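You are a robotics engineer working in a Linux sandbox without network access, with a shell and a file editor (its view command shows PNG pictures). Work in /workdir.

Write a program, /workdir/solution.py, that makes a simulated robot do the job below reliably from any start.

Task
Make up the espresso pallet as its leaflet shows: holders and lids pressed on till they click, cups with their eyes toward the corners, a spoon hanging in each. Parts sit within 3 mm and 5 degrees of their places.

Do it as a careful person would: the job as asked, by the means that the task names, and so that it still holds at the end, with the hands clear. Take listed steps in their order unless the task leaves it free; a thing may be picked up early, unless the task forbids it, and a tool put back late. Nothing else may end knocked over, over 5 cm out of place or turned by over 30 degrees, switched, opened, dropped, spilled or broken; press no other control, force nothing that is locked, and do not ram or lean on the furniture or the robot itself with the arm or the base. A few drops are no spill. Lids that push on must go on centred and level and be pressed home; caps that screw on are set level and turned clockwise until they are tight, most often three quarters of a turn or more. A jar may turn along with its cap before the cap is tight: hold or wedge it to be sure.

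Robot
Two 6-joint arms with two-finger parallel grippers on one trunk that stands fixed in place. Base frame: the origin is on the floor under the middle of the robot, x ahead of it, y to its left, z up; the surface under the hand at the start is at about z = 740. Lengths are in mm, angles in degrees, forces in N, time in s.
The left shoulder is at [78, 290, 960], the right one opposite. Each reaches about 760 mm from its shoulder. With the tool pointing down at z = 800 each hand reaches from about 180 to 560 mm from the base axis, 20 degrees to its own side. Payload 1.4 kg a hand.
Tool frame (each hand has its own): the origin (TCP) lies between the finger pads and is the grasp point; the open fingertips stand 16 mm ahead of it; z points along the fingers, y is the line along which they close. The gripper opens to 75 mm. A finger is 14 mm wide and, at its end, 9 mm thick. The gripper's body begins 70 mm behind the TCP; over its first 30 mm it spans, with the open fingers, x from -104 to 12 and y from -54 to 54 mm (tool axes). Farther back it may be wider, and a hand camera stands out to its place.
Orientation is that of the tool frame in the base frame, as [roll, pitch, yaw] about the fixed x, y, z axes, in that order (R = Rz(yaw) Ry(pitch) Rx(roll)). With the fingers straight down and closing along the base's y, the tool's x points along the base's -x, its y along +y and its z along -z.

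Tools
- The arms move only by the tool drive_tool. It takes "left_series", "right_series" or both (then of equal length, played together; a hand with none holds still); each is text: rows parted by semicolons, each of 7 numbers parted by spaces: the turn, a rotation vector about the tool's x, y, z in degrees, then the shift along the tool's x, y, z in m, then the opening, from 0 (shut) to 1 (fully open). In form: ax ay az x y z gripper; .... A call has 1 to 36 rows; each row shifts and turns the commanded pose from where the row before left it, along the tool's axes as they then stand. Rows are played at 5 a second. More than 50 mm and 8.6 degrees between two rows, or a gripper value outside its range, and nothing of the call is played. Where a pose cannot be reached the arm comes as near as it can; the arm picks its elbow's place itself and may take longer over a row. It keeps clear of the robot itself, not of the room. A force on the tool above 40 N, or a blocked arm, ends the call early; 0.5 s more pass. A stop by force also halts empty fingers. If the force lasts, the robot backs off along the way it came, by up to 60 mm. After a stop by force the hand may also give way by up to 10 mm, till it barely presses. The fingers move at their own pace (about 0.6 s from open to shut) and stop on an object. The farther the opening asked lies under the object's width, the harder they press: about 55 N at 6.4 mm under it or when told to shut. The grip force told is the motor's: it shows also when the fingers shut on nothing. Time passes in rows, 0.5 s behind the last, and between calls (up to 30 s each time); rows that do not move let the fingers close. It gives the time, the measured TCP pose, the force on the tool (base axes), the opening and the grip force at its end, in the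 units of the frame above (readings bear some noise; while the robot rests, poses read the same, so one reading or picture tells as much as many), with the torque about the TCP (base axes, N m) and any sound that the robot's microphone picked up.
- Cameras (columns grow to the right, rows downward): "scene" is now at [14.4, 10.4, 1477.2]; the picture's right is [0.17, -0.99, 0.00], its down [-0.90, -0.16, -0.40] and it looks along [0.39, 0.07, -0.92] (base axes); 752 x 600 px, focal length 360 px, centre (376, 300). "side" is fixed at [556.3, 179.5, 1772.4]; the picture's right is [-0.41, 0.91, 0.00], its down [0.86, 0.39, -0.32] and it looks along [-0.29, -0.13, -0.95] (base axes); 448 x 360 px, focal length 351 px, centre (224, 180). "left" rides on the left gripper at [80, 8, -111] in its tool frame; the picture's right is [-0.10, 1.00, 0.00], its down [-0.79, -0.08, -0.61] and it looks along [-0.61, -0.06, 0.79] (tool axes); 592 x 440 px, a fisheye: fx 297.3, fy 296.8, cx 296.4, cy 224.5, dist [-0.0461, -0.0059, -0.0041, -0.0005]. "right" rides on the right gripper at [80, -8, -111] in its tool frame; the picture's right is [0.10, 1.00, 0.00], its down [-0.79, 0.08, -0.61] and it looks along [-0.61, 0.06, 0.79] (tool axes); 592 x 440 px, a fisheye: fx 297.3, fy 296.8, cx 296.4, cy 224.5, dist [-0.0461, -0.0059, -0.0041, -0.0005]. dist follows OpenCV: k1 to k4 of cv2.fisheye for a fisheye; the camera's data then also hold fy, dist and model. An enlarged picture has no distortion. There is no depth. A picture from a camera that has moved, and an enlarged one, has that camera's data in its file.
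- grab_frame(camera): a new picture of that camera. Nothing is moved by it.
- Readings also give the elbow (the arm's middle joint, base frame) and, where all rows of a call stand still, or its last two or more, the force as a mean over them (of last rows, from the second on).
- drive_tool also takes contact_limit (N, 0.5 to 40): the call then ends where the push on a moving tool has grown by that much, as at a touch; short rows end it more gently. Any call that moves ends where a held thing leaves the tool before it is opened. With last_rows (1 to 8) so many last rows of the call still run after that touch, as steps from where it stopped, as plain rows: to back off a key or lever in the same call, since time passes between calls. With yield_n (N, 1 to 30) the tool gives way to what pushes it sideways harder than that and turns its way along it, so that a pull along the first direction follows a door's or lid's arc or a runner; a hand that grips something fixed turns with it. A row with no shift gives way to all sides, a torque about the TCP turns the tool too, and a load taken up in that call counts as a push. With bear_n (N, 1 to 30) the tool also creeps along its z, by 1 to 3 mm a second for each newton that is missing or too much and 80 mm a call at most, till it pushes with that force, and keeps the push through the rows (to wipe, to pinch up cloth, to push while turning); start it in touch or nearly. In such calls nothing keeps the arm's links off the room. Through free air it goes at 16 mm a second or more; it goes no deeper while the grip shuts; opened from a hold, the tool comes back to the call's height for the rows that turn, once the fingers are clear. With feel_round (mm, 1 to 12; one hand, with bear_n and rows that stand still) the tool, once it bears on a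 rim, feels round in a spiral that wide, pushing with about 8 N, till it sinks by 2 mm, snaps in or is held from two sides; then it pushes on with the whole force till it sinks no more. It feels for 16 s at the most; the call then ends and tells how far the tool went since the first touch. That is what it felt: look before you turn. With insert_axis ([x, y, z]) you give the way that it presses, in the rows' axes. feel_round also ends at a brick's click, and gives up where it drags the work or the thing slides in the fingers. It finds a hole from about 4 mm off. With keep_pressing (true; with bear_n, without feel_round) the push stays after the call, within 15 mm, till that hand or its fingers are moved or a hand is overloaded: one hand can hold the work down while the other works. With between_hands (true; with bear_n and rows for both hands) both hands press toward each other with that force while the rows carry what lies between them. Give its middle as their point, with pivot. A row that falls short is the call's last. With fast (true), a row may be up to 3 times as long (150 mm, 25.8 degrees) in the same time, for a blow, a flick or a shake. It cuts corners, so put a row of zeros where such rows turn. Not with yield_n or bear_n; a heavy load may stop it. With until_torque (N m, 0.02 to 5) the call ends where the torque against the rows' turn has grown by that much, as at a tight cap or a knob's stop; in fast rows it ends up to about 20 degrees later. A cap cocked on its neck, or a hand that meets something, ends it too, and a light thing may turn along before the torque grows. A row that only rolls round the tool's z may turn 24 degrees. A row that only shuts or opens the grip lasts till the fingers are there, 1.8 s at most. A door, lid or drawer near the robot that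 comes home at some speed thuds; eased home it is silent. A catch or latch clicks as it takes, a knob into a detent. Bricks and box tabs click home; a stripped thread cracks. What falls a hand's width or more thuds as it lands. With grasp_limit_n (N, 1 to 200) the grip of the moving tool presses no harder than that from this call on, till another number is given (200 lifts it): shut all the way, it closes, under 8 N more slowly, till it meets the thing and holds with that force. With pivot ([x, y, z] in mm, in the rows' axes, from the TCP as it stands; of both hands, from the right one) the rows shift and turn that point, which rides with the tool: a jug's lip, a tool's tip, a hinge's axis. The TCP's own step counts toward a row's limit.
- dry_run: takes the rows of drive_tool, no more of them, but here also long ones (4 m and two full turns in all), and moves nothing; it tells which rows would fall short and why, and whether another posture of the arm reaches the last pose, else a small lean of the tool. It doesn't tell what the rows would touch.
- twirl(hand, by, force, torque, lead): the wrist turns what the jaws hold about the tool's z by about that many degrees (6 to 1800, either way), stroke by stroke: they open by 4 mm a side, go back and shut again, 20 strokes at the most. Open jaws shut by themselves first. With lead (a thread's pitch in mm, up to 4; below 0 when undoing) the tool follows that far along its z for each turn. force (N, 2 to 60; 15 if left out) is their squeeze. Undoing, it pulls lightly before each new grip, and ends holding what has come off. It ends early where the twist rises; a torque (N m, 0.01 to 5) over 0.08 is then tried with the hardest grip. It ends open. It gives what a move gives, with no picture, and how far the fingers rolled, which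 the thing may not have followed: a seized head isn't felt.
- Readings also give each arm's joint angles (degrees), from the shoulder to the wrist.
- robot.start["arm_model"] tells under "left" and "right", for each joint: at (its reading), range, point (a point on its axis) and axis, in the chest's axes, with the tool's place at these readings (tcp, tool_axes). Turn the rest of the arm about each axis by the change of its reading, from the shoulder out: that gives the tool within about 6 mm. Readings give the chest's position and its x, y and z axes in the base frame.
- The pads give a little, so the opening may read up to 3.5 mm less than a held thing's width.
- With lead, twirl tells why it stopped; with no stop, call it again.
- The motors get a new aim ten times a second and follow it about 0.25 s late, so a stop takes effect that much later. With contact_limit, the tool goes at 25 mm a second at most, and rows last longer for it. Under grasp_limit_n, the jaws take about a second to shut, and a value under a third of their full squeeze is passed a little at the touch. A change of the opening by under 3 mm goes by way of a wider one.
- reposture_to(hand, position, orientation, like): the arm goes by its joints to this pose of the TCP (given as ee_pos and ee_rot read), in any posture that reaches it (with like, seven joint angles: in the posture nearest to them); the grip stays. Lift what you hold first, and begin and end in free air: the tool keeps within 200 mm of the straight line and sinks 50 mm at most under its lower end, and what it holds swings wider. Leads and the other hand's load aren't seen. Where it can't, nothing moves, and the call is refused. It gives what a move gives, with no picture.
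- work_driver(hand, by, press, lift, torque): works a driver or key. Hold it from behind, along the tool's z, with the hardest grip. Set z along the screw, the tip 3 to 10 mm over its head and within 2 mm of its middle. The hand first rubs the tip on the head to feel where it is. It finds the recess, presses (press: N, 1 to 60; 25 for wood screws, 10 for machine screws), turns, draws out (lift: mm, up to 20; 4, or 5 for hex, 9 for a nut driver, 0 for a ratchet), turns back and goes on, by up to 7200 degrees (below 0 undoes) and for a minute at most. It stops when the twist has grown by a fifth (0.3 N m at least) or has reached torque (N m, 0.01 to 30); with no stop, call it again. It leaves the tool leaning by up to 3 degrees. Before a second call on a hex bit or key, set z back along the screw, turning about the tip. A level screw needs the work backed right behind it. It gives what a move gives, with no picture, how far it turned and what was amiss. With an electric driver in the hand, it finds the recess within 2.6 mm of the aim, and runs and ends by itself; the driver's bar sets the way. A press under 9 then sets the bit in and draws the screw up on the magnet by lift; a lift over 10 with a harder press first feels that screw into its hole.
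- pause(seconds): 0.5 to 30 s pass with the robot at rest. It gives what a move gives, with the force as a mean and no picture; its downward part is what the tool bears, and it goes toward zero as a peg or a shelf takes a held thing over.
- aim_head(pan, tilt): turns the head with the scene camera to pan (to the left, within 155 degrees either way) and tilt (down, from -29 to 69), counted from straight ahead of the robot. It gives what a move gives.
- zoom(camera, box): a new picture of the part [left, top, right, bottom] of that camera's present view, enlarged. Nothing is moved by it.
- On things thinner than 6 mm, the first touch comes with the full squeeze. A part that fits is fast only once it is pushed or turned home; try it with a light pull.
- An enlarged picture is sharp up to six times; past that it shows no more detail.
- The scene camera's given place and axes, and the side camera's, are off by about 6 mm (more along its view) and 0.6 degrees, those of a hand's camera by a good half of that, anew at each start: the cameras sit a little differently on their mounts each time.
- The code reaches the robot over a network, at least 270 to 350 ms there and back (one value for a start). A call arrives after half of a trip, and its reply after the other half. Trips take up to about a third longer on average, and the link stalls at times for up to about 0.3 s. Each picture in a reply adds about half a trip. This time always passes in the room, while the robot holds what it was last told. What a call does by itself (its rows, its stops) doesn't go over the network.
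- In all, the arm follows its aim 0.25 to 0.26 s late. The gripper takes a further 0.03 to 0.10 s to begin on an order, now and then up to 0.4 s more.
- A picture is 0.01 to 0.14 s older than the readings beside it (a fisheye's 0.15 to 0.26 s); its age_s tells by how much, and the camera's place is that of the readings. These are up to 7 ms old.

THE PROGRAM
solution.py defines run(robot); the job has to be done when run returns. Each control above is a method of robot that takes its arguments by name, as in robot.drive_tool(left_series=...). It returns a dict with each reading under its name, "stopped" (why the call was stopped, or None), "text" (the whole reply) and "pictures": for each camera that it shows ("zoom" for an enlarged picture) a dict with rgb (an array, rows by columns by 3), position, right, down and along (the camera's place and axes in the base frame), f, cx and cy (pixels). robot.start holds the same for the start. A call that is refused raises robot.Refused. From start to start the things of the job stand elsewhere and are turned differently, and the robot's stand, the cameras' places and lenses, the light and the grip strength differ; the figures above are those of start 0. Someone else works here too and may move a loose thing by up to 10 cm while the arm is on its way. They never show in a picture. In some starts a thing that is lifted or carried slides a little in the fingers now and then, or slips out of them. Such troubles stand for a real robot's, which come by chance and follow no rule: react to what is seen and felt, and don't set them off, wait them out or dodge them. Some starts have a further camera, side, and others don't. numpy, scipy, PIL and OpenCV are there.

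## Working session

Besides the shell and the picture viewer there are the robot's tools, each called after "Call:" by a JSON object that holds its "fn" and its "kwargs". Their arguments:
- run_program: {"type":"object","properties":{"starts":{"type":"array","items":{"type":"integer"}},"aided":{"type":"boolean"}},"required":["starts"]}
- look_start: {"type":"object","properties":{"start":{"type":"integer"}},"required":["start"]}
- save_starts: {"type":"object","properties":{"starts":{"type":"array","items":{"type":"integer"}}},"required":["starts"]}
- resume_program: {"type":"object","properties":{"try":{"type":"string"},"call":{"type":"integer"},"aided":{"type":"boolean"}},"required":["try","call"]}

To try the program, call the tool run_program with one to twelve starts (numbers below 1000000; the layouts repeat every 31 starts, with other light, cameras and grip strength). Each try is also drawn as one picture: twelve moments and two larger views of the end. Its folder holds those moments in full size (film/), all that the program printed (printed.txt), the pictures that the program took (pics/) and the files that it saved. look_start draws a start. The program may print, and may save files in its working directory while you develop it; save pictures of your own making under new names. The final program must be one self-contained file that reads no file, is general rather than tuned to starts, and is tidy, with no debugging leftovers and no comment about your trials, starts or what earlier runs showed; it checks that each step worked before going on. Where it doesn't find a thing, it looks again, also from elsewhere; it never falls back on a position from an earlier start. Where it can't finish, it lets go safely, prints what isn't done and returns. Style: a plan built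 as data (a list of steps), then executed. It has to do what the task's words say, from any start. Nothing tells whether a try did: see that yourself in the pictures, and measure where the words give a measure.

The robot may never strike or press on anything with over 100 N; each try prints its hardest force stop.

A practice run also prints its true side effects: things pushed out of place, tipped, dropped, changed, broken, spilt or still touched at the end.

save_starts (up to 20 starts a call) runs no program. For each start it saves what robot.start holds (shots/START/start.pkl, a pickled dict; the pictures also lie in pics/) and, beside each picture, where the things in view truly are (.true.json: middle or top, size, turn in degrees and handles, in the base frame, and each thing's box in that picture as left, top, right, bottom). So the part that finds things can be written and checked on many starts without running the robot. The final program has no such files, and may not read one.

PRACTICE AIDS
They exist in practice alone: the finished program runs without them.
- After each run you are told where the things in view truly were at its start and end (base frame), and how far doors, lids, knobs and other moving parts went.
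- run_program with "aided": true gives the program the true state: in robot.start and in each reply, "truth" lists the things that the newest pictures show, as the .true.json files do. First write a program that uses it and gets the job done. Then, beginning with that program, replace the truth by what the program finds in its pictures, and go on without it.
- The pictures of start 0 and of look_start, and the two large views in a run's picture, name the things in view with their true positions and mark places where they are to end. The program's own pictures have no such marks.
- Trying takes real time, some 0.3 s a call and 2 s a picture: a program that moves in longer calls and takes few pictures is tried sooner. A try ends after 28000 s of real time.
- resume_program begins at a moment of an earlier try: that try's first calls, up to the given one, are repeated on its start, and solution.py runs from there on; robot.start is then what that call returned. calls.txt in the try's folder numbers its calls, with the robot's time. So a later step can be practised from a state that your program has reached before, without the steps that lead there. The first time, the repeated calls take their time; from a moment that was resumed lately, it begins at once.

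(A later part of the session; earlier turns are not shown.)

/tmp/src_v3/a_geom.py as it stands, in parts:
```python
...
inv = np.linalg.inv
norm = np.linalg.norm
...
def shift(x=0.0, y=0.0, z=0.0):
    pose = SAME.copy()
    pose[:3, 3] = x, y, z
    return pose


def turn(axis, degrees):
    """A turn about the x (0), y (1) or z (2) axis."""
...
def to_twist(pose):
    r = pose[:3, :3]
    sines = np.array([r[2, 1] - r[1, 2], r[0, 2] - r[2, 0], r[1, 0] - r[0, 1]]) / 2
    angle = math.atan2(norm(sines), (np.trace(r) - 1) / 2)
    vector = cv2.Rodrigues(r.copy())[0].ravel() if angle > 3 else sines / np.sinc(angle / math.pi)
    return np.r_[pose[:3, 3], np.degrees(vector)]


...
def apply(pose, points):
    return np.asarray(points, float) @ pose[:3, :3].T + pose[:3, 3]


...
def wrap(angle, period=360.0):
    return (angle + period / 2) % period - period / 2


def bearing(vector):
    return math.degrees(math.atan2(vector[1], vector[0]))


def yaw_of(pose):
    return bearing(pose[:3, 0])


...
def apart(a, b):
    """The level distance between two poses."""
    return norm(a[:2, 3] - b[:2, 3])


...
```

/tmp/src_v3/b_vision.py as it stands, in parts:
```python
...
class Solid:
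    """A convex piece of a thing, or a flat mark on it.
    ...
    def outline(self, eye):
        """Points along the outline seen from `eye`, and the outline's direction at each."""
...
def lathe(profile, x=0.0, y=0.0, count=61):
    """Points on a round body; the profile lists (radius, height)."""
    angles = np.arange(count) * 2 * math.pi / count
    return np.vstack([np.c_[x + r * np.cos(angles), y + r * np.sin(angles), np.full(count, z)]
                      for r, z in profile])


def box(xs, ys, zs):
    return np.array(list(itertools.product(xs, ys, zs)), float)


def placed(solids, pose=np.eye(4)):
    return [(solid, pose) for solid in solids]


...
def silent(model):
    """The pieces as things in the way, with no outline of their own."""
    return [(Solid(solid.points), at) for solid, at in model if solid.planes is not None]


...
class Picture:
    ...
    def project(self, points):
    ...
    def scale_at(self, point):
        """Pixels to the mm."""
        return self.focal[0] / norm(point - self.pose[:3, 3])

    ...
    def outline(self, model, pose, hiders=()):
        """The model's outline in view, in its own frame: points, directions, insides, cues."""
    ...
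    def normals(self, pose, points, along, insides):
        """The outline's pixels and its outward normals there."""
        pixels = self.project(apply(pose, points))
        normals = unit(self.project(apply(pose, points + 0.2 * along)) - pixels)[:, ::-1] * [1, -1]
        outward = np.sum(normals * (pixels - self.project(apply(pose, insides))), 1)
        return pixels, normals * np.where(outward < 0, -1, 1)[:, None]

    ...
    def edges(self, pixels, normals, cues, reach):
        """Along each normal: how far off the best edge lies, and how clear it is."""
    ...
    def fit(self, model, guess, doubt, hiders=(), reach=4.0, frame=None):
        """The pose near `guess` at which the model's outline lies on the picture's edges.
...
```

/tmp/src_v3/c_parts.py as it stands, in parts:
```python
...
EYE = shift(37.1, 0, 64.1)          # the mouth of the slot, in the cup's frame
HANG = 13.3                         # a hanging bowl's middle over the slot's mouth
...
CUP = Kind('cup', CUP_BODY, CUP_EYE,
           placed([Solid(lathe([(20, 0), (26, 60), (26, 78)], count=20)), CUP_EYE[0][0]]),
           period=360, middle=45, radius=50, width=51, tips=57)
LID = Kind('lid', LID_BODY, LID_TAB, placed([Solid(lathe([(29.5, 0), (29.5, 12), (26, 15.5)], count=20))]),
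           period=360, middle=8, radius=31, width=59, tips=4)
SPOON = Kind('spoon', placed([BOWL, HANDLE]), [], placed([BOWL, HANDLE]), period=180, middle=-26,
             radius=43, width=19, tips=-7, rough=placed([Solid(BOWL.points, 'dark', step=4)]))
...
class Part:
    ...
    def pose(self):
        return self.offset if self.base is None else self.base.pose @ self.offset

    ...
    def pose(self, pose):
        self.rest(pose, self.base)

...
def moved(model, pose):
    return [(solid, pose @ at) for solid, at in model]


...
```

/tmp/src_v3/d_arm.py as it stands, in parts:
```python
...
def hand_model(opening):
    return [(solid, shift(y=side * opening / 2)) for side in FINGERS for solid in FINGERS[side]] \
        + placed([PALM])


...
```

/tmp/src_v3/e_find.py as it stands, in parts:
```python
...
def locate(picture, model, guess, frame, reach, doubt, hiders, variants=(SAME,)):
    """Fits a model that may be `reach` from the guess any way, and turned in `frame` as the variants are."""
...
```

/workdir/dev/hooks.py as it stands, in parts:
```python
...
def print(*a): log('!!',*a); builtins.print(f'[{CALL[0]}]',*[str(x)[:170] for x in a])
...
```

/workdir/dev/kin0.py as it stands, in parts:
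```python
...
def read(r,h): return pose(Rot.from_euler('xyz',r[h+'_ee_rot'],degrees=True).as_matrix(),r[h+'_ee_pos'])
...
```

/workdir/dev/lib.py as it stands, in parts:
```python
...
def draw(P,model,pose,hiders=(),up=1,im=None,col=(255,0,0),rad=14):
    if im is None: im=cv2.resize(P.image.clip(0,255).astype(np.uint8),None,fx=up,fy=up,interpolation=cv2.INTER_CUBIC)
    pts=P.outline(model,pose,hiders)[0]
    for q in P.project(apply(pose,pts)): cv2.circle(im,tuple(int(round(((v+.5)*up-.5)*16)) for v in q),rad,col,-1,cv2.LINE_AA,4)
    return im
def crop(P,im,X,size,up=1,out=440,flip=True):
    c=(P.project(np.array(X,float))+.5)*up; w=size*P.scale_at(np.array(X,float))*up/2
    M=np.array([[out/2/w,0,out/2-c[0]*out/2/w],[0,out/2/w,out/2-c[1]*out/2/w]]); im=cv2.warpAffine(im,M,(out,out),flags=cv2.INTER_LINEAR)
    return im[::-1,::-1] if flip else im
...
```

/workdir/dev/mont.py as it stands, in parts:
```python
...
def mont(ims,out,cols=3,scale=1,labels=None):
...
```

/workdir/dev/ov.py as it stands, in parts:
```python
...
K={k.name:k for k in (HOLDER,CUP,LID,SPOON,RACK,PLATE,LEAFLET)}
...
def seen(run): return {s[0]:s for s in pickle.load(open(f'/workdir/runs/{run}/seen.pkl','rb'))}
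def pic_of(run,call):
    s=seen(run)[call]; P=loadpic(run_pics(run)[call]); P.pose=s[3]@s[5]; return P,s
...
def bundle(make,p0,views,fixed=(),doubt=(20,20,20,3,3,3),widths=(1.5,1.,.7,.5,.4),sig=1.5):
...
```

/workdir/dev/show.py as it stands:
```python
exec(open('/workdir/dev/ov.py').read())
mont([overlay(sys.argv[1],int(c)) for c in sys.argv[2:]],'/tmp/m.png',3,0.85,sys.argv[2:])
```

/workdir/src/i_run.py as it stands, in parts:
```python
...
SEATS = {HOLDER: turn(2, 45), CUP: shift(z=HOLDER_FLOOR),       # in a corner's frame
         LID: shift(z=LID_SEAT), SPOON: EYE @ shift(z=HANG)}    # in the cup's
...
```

```bash
cd /workdir && cat > /tmp/t_side.py <<'E'
exec(open('/workdir/dev/ov.py').read())
def plate_model(s,what='body'):
    return [q for nm,p in s[8] if abs(apply(inv(s[7]),p[:3,3])[:2]).max()<90 for q in moved(getattr(K[nm],what),inv(s[7])@p)]
def marked(P,m,pose,H):
    im=P.image.clip(0,255).astype(np.uint8); im=(255*(im/255.)**0.6).astype(np.uint8)
    pts,al,ins,cu=P.outline(m,pose,H); px,n=P.normals(pose,pts,al,ins); last=max(2.5,.9*P.scale_at(pose[:3,3])); g,c=P.edges(px,n,cu,last)
    for q,gg,cc in zip(px,g,c): cv2.circle(im,tuple(int(round(v)) for v in q),2,(0,255,0) if cc>.15 and abs(gg)<last/2 else (255,255,0) if cc>.15 else (255,0,0),-1)
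    return im
ims=[]
for c in (726,735,821,797,552,637):
    P,s=pic_of('017_start1',c); m=plate_model(s); H=moved(hand_model(s[4]),s[3]); pose=s[7]
    sp=min((p for nm,p in s[8] if nm=='spoon'),key=lambda p:norm(P.project(p[:3,3])-P.size/2))
    f=locate(P,m,pose,shift(*sp[:3,3]),14,(5,5,5,1.5,1.5,2),H); sc=[f.score]
    for w in (6,4,3,2):
        f=P.fit(m,f.pose,(8,8,8,3,3,3),H,w,shift(*sp[:3,3])); sc.append(f.score)
    print(c,np.round(sc,2),f.matched,to_twist(inv(pose)@f.pose)); ims.append(marked(P,m,f.pose,H))
mont(ims,'/tmp/m.png',3,0.85)
E
python3 /tmp/t_side.py
```

```text
726 [0.44 0.38 0.42 0.39 0.4 ] 182 [ 2.48 -6.5   1.02  1.07 -0.33  1.9 ]
735 [0.53 0.53 0.53 0.52 0.54] 336 [-0.06  0.42 -0.13  0.27  0.02  0.03]
821 [0.49 0.48 0.49 0.48 0.49] 309 [ 1.49 -0.9  -1.92  0.69  0.94 -0.96]
797 [0.61 0.6  0.6  0.6  0.61] 380 [ 0.03  0.05  0.02  0.03 -0.03  0.09]
552 [0.72 0.72 0.72 0.72 0.72] 421 [-0.29  0.15 -0.03  0.13  0.19  0.04]
637 [0.65 0.65 0.64 0.64 0.65] 373 [-0.65 -0.21  0.58  0.07  0.11 -0.05]
```

View /tmp/m.png

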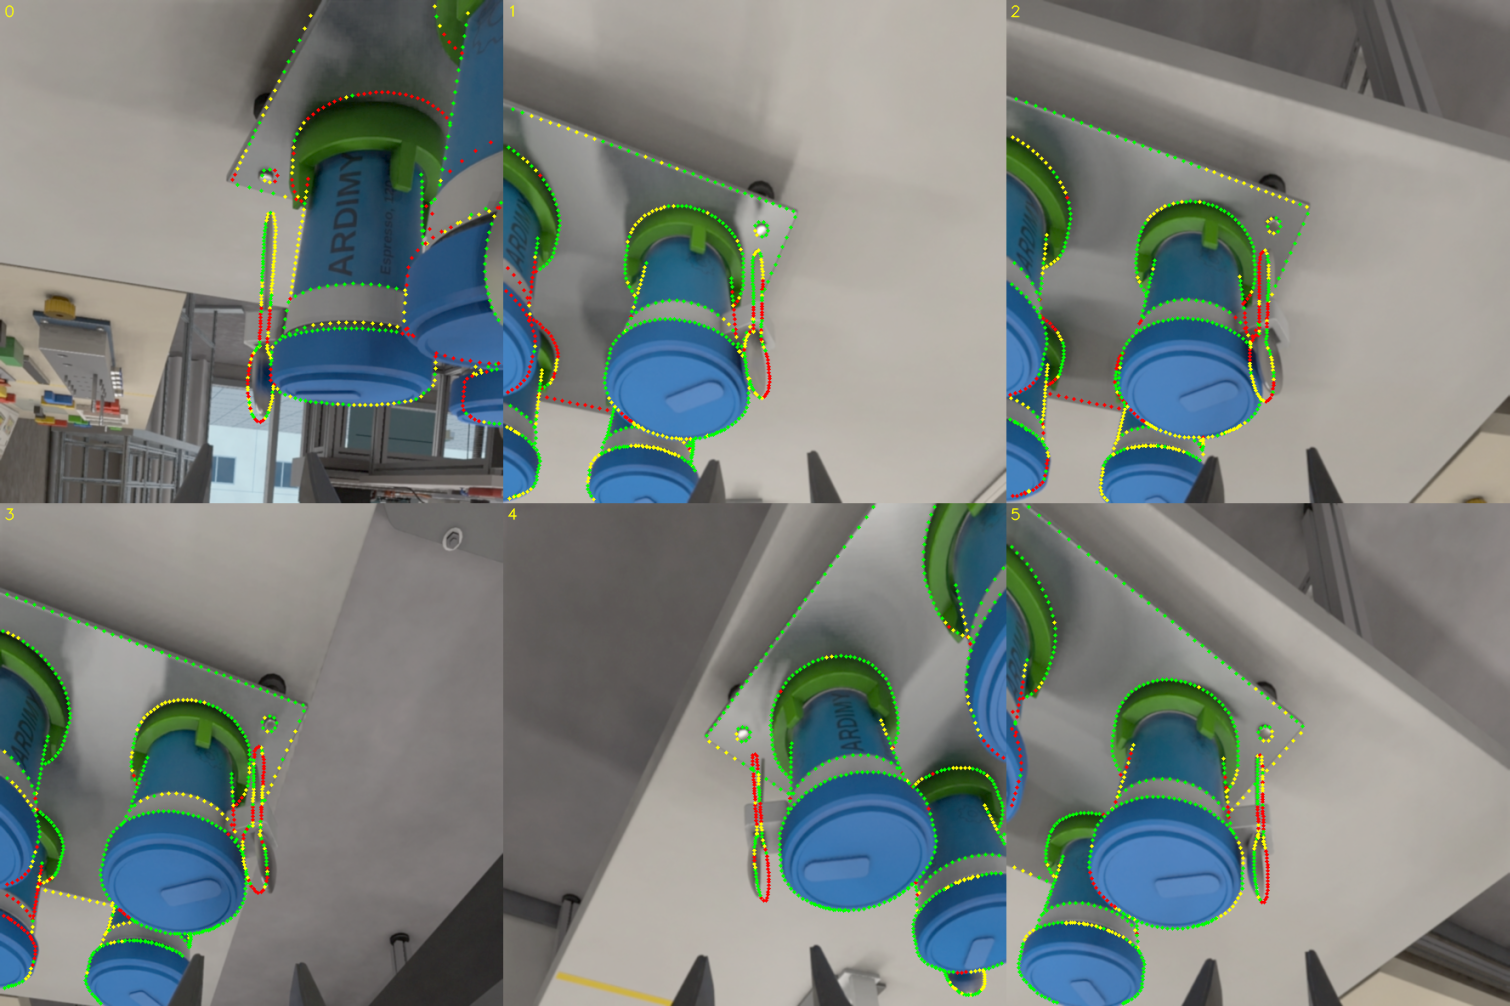

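```bash
cd /workdir && cat > /tmp/t_cup.py <<'E'
exec(open('/workdir/dev/ov.py').read())
def make(p):
    return placed([Solid(lathe([(p['r0'], 2), (p['r1'], p['z1'])]), 'blue'),
     Solid(lathe([(p['r2'], p['z1']), (p['r3'], p['z2'])]), 'any', step=2),
     Solid(lathe([(24.85, p['z2']), (26, 77.7), (25.7, 78)]), 'any', step=3),
     Solid(np.r_[box((22, p['e1']-1), (-p['ew'], p['ew']), (p['ez'], p['ez2'])), box((p['e1'],), (1-p['ew'], p['ew']-1), (p['ez'], p['ez2']))],'any', step=1.2),
     Solid(lathe([(29.45, 67.5), (29.5, 78.5), (27.8, 80.4)]), 'blue', 'lid'),Solid(lathe([(26, 78), (26, 82.2)]), 'blue', 'lid')])
p0=dict(r0=19.9,r1=24.05,z1=51.9,r2=24.8,r3=25.8,z2=64.1,e1=42.3,ew=7.9,ez=51.9,ez2=64.1)
V=[]
for run,cs in (('017_start1',(736,553,638,798,817,567,591)),('017_start4',(467,514,615,673,683,688,693))):
    for c in cs:
        if c not in seen(run) or seen(run)[c][2]!='cup': print('skip',c); continue
        P,s=pic_of(run,c); P.hid=moved(hand_model(s[4]),s[3])+[q for nm,p in s[8] if nm in('cup','lid','holder') and (apart(p,s[7])>20 or nm=='holder') for q in moved(K[nm].bulk if nm!='holder' else placed([Solid(lathe([(28,0),(28,11.5)]))]),p)]; V.append((P,s[7]))
p,poses=bundle(make,p0,V,doubt=(4,4,4,2,2,2),widths=(2,1.5,1,.7,.5))
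mont([draw(v[0],make(p),q,v[0].hid) for v,q in list(zip(V,poses))[::2][:6]],'/tmp/m.png',3,0.85)
E
python3 /tmp/t_cup.py
```

```text
r0=20.17(0.03) r1=24.21(0.03) z1=51.47(0.04) r2=24.99(0.03) r3=25.93(0.17) z2=62.70(0.04) e1=42.47(0.02) ew=7.80(0.04) ez=51.21(0.08) ez2=63.62(0.08) med res 0.044
```

View /tmp/m.png

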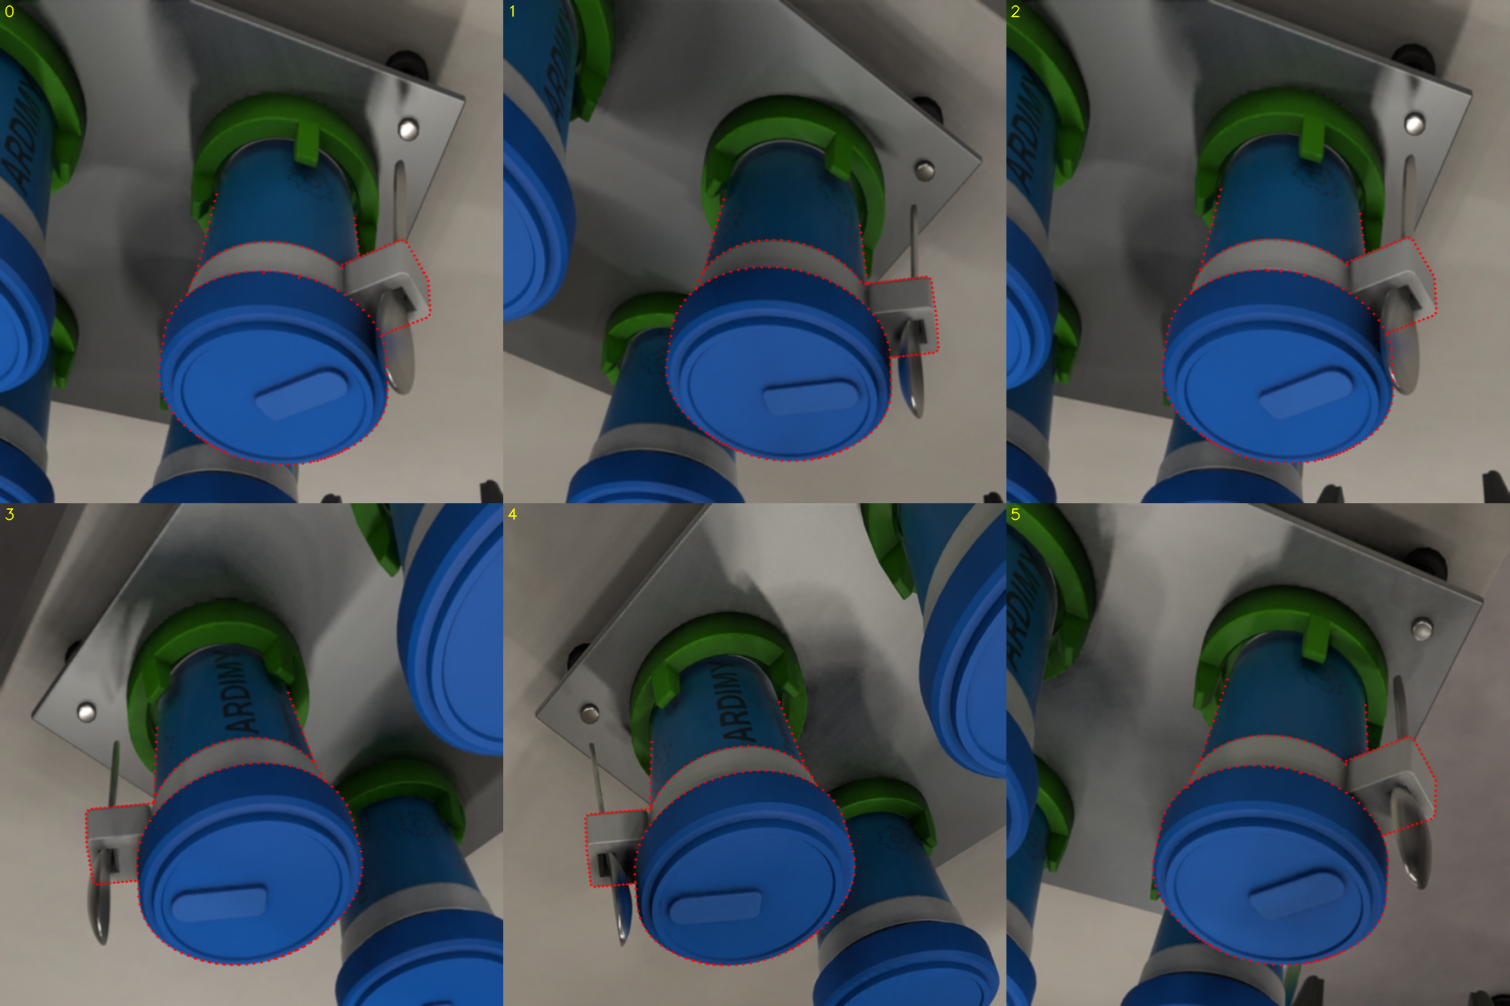

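```bash
cd /workdir && cat > /tmp/t_lean.py <<'E'
exec(open('/workdir/dev/ov.py').read())
D=[('017_start1',c) for c in (494,554,568,592,639,737,799,804,818)]+[('017_start4',c) for c in (468,515,571,616,674,679,684,689,694)]
def data(run,c):
    P,s=pic_of(run,c); cup=min((p for nm,p in s[8] if nm=='cup'),key=lambda p:apart(p,s[7])); lid=min((p for nm,p in s[8] if nm=='lid'),key=lambda p:apart(p,s[7]))
    others=moved(hand_model(s[4]),s[3])+[q for nm,p in s[8] if nm in('cup','lid') and apart(p,cup)>20 for q in moved(K[nm].bulk,p)]
    t=min((t for t in s[9] if 'spoon' in t['name']),key=lambda t:norm(np.array(t['centre'][:2])-s[7][:2,3]))
    tc=min((t for t in s[9] if 'cup' in t['name'] and 'holder' not in t['name']),key=lambda t:norm(np.array(t['centre'][:2])-cup[:2,3]))
    return P,cup,lid,others,t,tc
def est(P,cup,lid,others,mode=0):
    m=CUP.whole+moved(LID.body,inv(cup)@lid); H=others+moved(silent(SPOON.body),cup@SEATS[SPOON]); y0=yaw_of(cup)
    f=locate(P,m,cup,cup@EYE,3,(2,2,2,1,1,2),H); f=P.fit(m,f.pose,(1,1,1,1,1,2),H,1.5,f.pose@EYE); cup=f.pose; sc=f.score
    seat=cup@SEATS[SPOON]; pivot=cup@EYE@shift(z=4); H=others+moved(CUP.bulk,cup)+moved(LID.bulk,lid)
    if mode: H=others+moved(CUP.bulk[:1],cup)+moved(LID.bulk,lid)+[(Solid(box((30,41),(-6.5,6.5),(53,62.6))),cup)]
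    fits=[]
    for a,b in itertools.product((0,-6,6),(0,-3.5,3.5,-7,7)):
        g=pivot@turn(0,a)@turn(1,b); f=P.fit(SPOON.body,g@inv(pivot)@seat,(1,.3,.3,2.5,2.5,3),H,2,g); fits.append(f)
    f=max(fits,key=lambda f:f.matched)
    return f,cup,H,sc,to_twist(inv(cup@EYE)@f.pose@shift(z=-HANG)),sorted([x.matched for x in fits])[::-1][:5]
if __name__=='__main__':
  ims=[]
  for run,c in D:
    P,cup,lid,others,t,tc=data(run,c); t0=time.time(); f,cup,H,sc,d,al=est(P,cup,lid,others,1)
    v=apply(inv(cup@EYE),P.pose[:3,3])
    print(run[-1],c,f'view az{bearing(v):.0f} el{math.degrees(math.asin(v[2]/norm(v))):.0f} cup {sc:.2f} y{yaw_of(cup):.1f}/{tc["yaw"]:.0f} | {f.score:.2f}/{f.matched}',d.round(1),f'tilt {norm(d[3:5]):.1f} T{t["tilt"]} y{wrap(t["yaw"]-tc["yaw"],180):.0f}',f.spread[3:].round(1),f'{time.time()-t0:.1f}s')
    ims.append(crop(P,draw(P,SPOON.body,f.pose,H,1,draw(P,CUP.marks_alone,cup,others,col=(0,255,0),rad=10),rad=10),apply(f.pose,[0,0,-22]),95,out=330))
  mont(ims,'/tmp/m.png',6,0.8,[c for _,c in D])
E
python3 /tmp/t_lean.py
```

```text
1 494 view az-91 el47 cup 0.93 y-53.3/-52 | 0.55/48 [ 0.5 -0.4  0.  -6.1 -3.6  0.9] tilt 7.1 T6 y1 [0.8 0.3 2. ] 1.1s
1 554 view az-93 el47 cup 0.91 y-143.3/-143 | 0.72/48 [-0.4  0.5  0.1  6.1  2.7 -1.8] tilt 6.7 T5 y-2 [1.7 0.3 1.9] 1.1s
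1 568 view az-68 el45 cup 0.84 y-142.3/-143 | 0.75/52 [ 0.3  0.4 -0.   5.8  4.5 -0.3] tilt 7.4 T5 y-2 [1.  0.3 1.3] 1.0s
1 592 view az-94 el47 cup 0.93 y-144.6/-144 | 0.67/51 [-0.5 -0.   0.   0.   3.7 -0.9] tilt 3.7 T5 y1 [2.3 0.3 1.8] 1.0s
1 639 view az84 el47 cup 0.91 y129.1/129 | 0.74/56 [-0.2 -0.  -0.  -0.4 -1.  -1.2] tilt 1.1 T1 y5 [0.7 0.2 1.6] 1.1s
1 737 view az65 el48 cup 0.84 y39.6/39 | 0.77/60 [-0.7  0.1 -0.1  0.3 -3.2 -1.1] tilt 3.2 T3 y0 [0.7 0.4 1.1] 1.1s
1 799 view az64 el47 cup 0.69 y-142.5/-147 | 0.39/33 [-0.3  0.4  0.   6.  -0.2 -0.5] tilt 6.0 T9 y0 [2.2 1.  1.7] 1.3s
1 804 view az63 el47 cup 0.69 y-142.3/-147 | 0.44/37 [ 0.   0.4  0.   6.1 -0.2  0.3] tilt 6.1 T9 y0 [2.1 1.  1.7] 1.0s
1 818 view az64 el47 cup 0.85 y39.7/39 | 0.68/61 [-0.5  0.4 -0.   5.5 -7.7 -1.1] tilt 9.5 T4 y0 [0.5 0.4 1. ] 1.0s
4 468 view az85 el47 cup 0.89 y48.9/48 | 0.74/58 [ 0.3  0.1 -0.   0.5  0.2 -0.1] tilt 0.6 T1 y3 [0.7 0.2 1.9] 1.0s
4 515 view az-91 el47 cup 0.93 y-43.2/-42 | 0.58/50 [ 0.1 -0.5  0.  -6.6 -2.3  0.4] tilt 6.9 T4 y0 [0.8 0.3 2. ] 1.2s
4 571 view az-94 el46 cup 0.90 y-133.2/-132 | 0.78/68 [ 0.3 -0.4  0.  -5.7  4.7 -0.9] tilt 7.4 T4 y4 [2.3 0.3 1.4] 1.1s
4 616 view az54 el48 cup 0.92 y139.9/140 | 0.95/83 [-0.4  0.5 -0.   5.7 -3.5 -0.7] tilt 6.7 T6 y-1 [0.5 0.4 0.9] 1.0s
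4 674 view az62 el48 cup 0.86 y-130.1/-131 | 0.79/50 [ 1.  -0.5 -0.1 -5.5  7.1 -1.5] tilt 9.0 T7 y0 [1.3 0.4 1.4] 1.0s
4 679 view az61 el48 cup 0.87 y-130.1/-131 | 0.84/53 [ 1.  -0.5 -0.1 -5.4  7.1 -1.5] tilt 9.0 T7 y0 [1.2 0.4 1.3] 1.2s
4 684 view az89 el32 cup 0.88 y140.2/140 | 0.63/64 [ 0.7  0.4  0.   6.  -1.3  0.2] tilt 6.1 T6 y-1 [2.5 0.3 2.8] 1.2s
4 689 view az-86 el47 cup 0.91 y-43.1/-42 | 0.59/45 [ 0.2 -0.  -0.   0.1 -4.4  0.6] tilt 4.4 T6 y0 [0.7 0.3 2.2] 1.0s
4 694 view az-146 el31 cup 0.90 y47.0/48 | 0.87/27 [ 0.5  0.   0.   0.6 -6.8  0.8] tilt 6.8 T3 y4 [1.8 1.7 2.1] 1.0s
```

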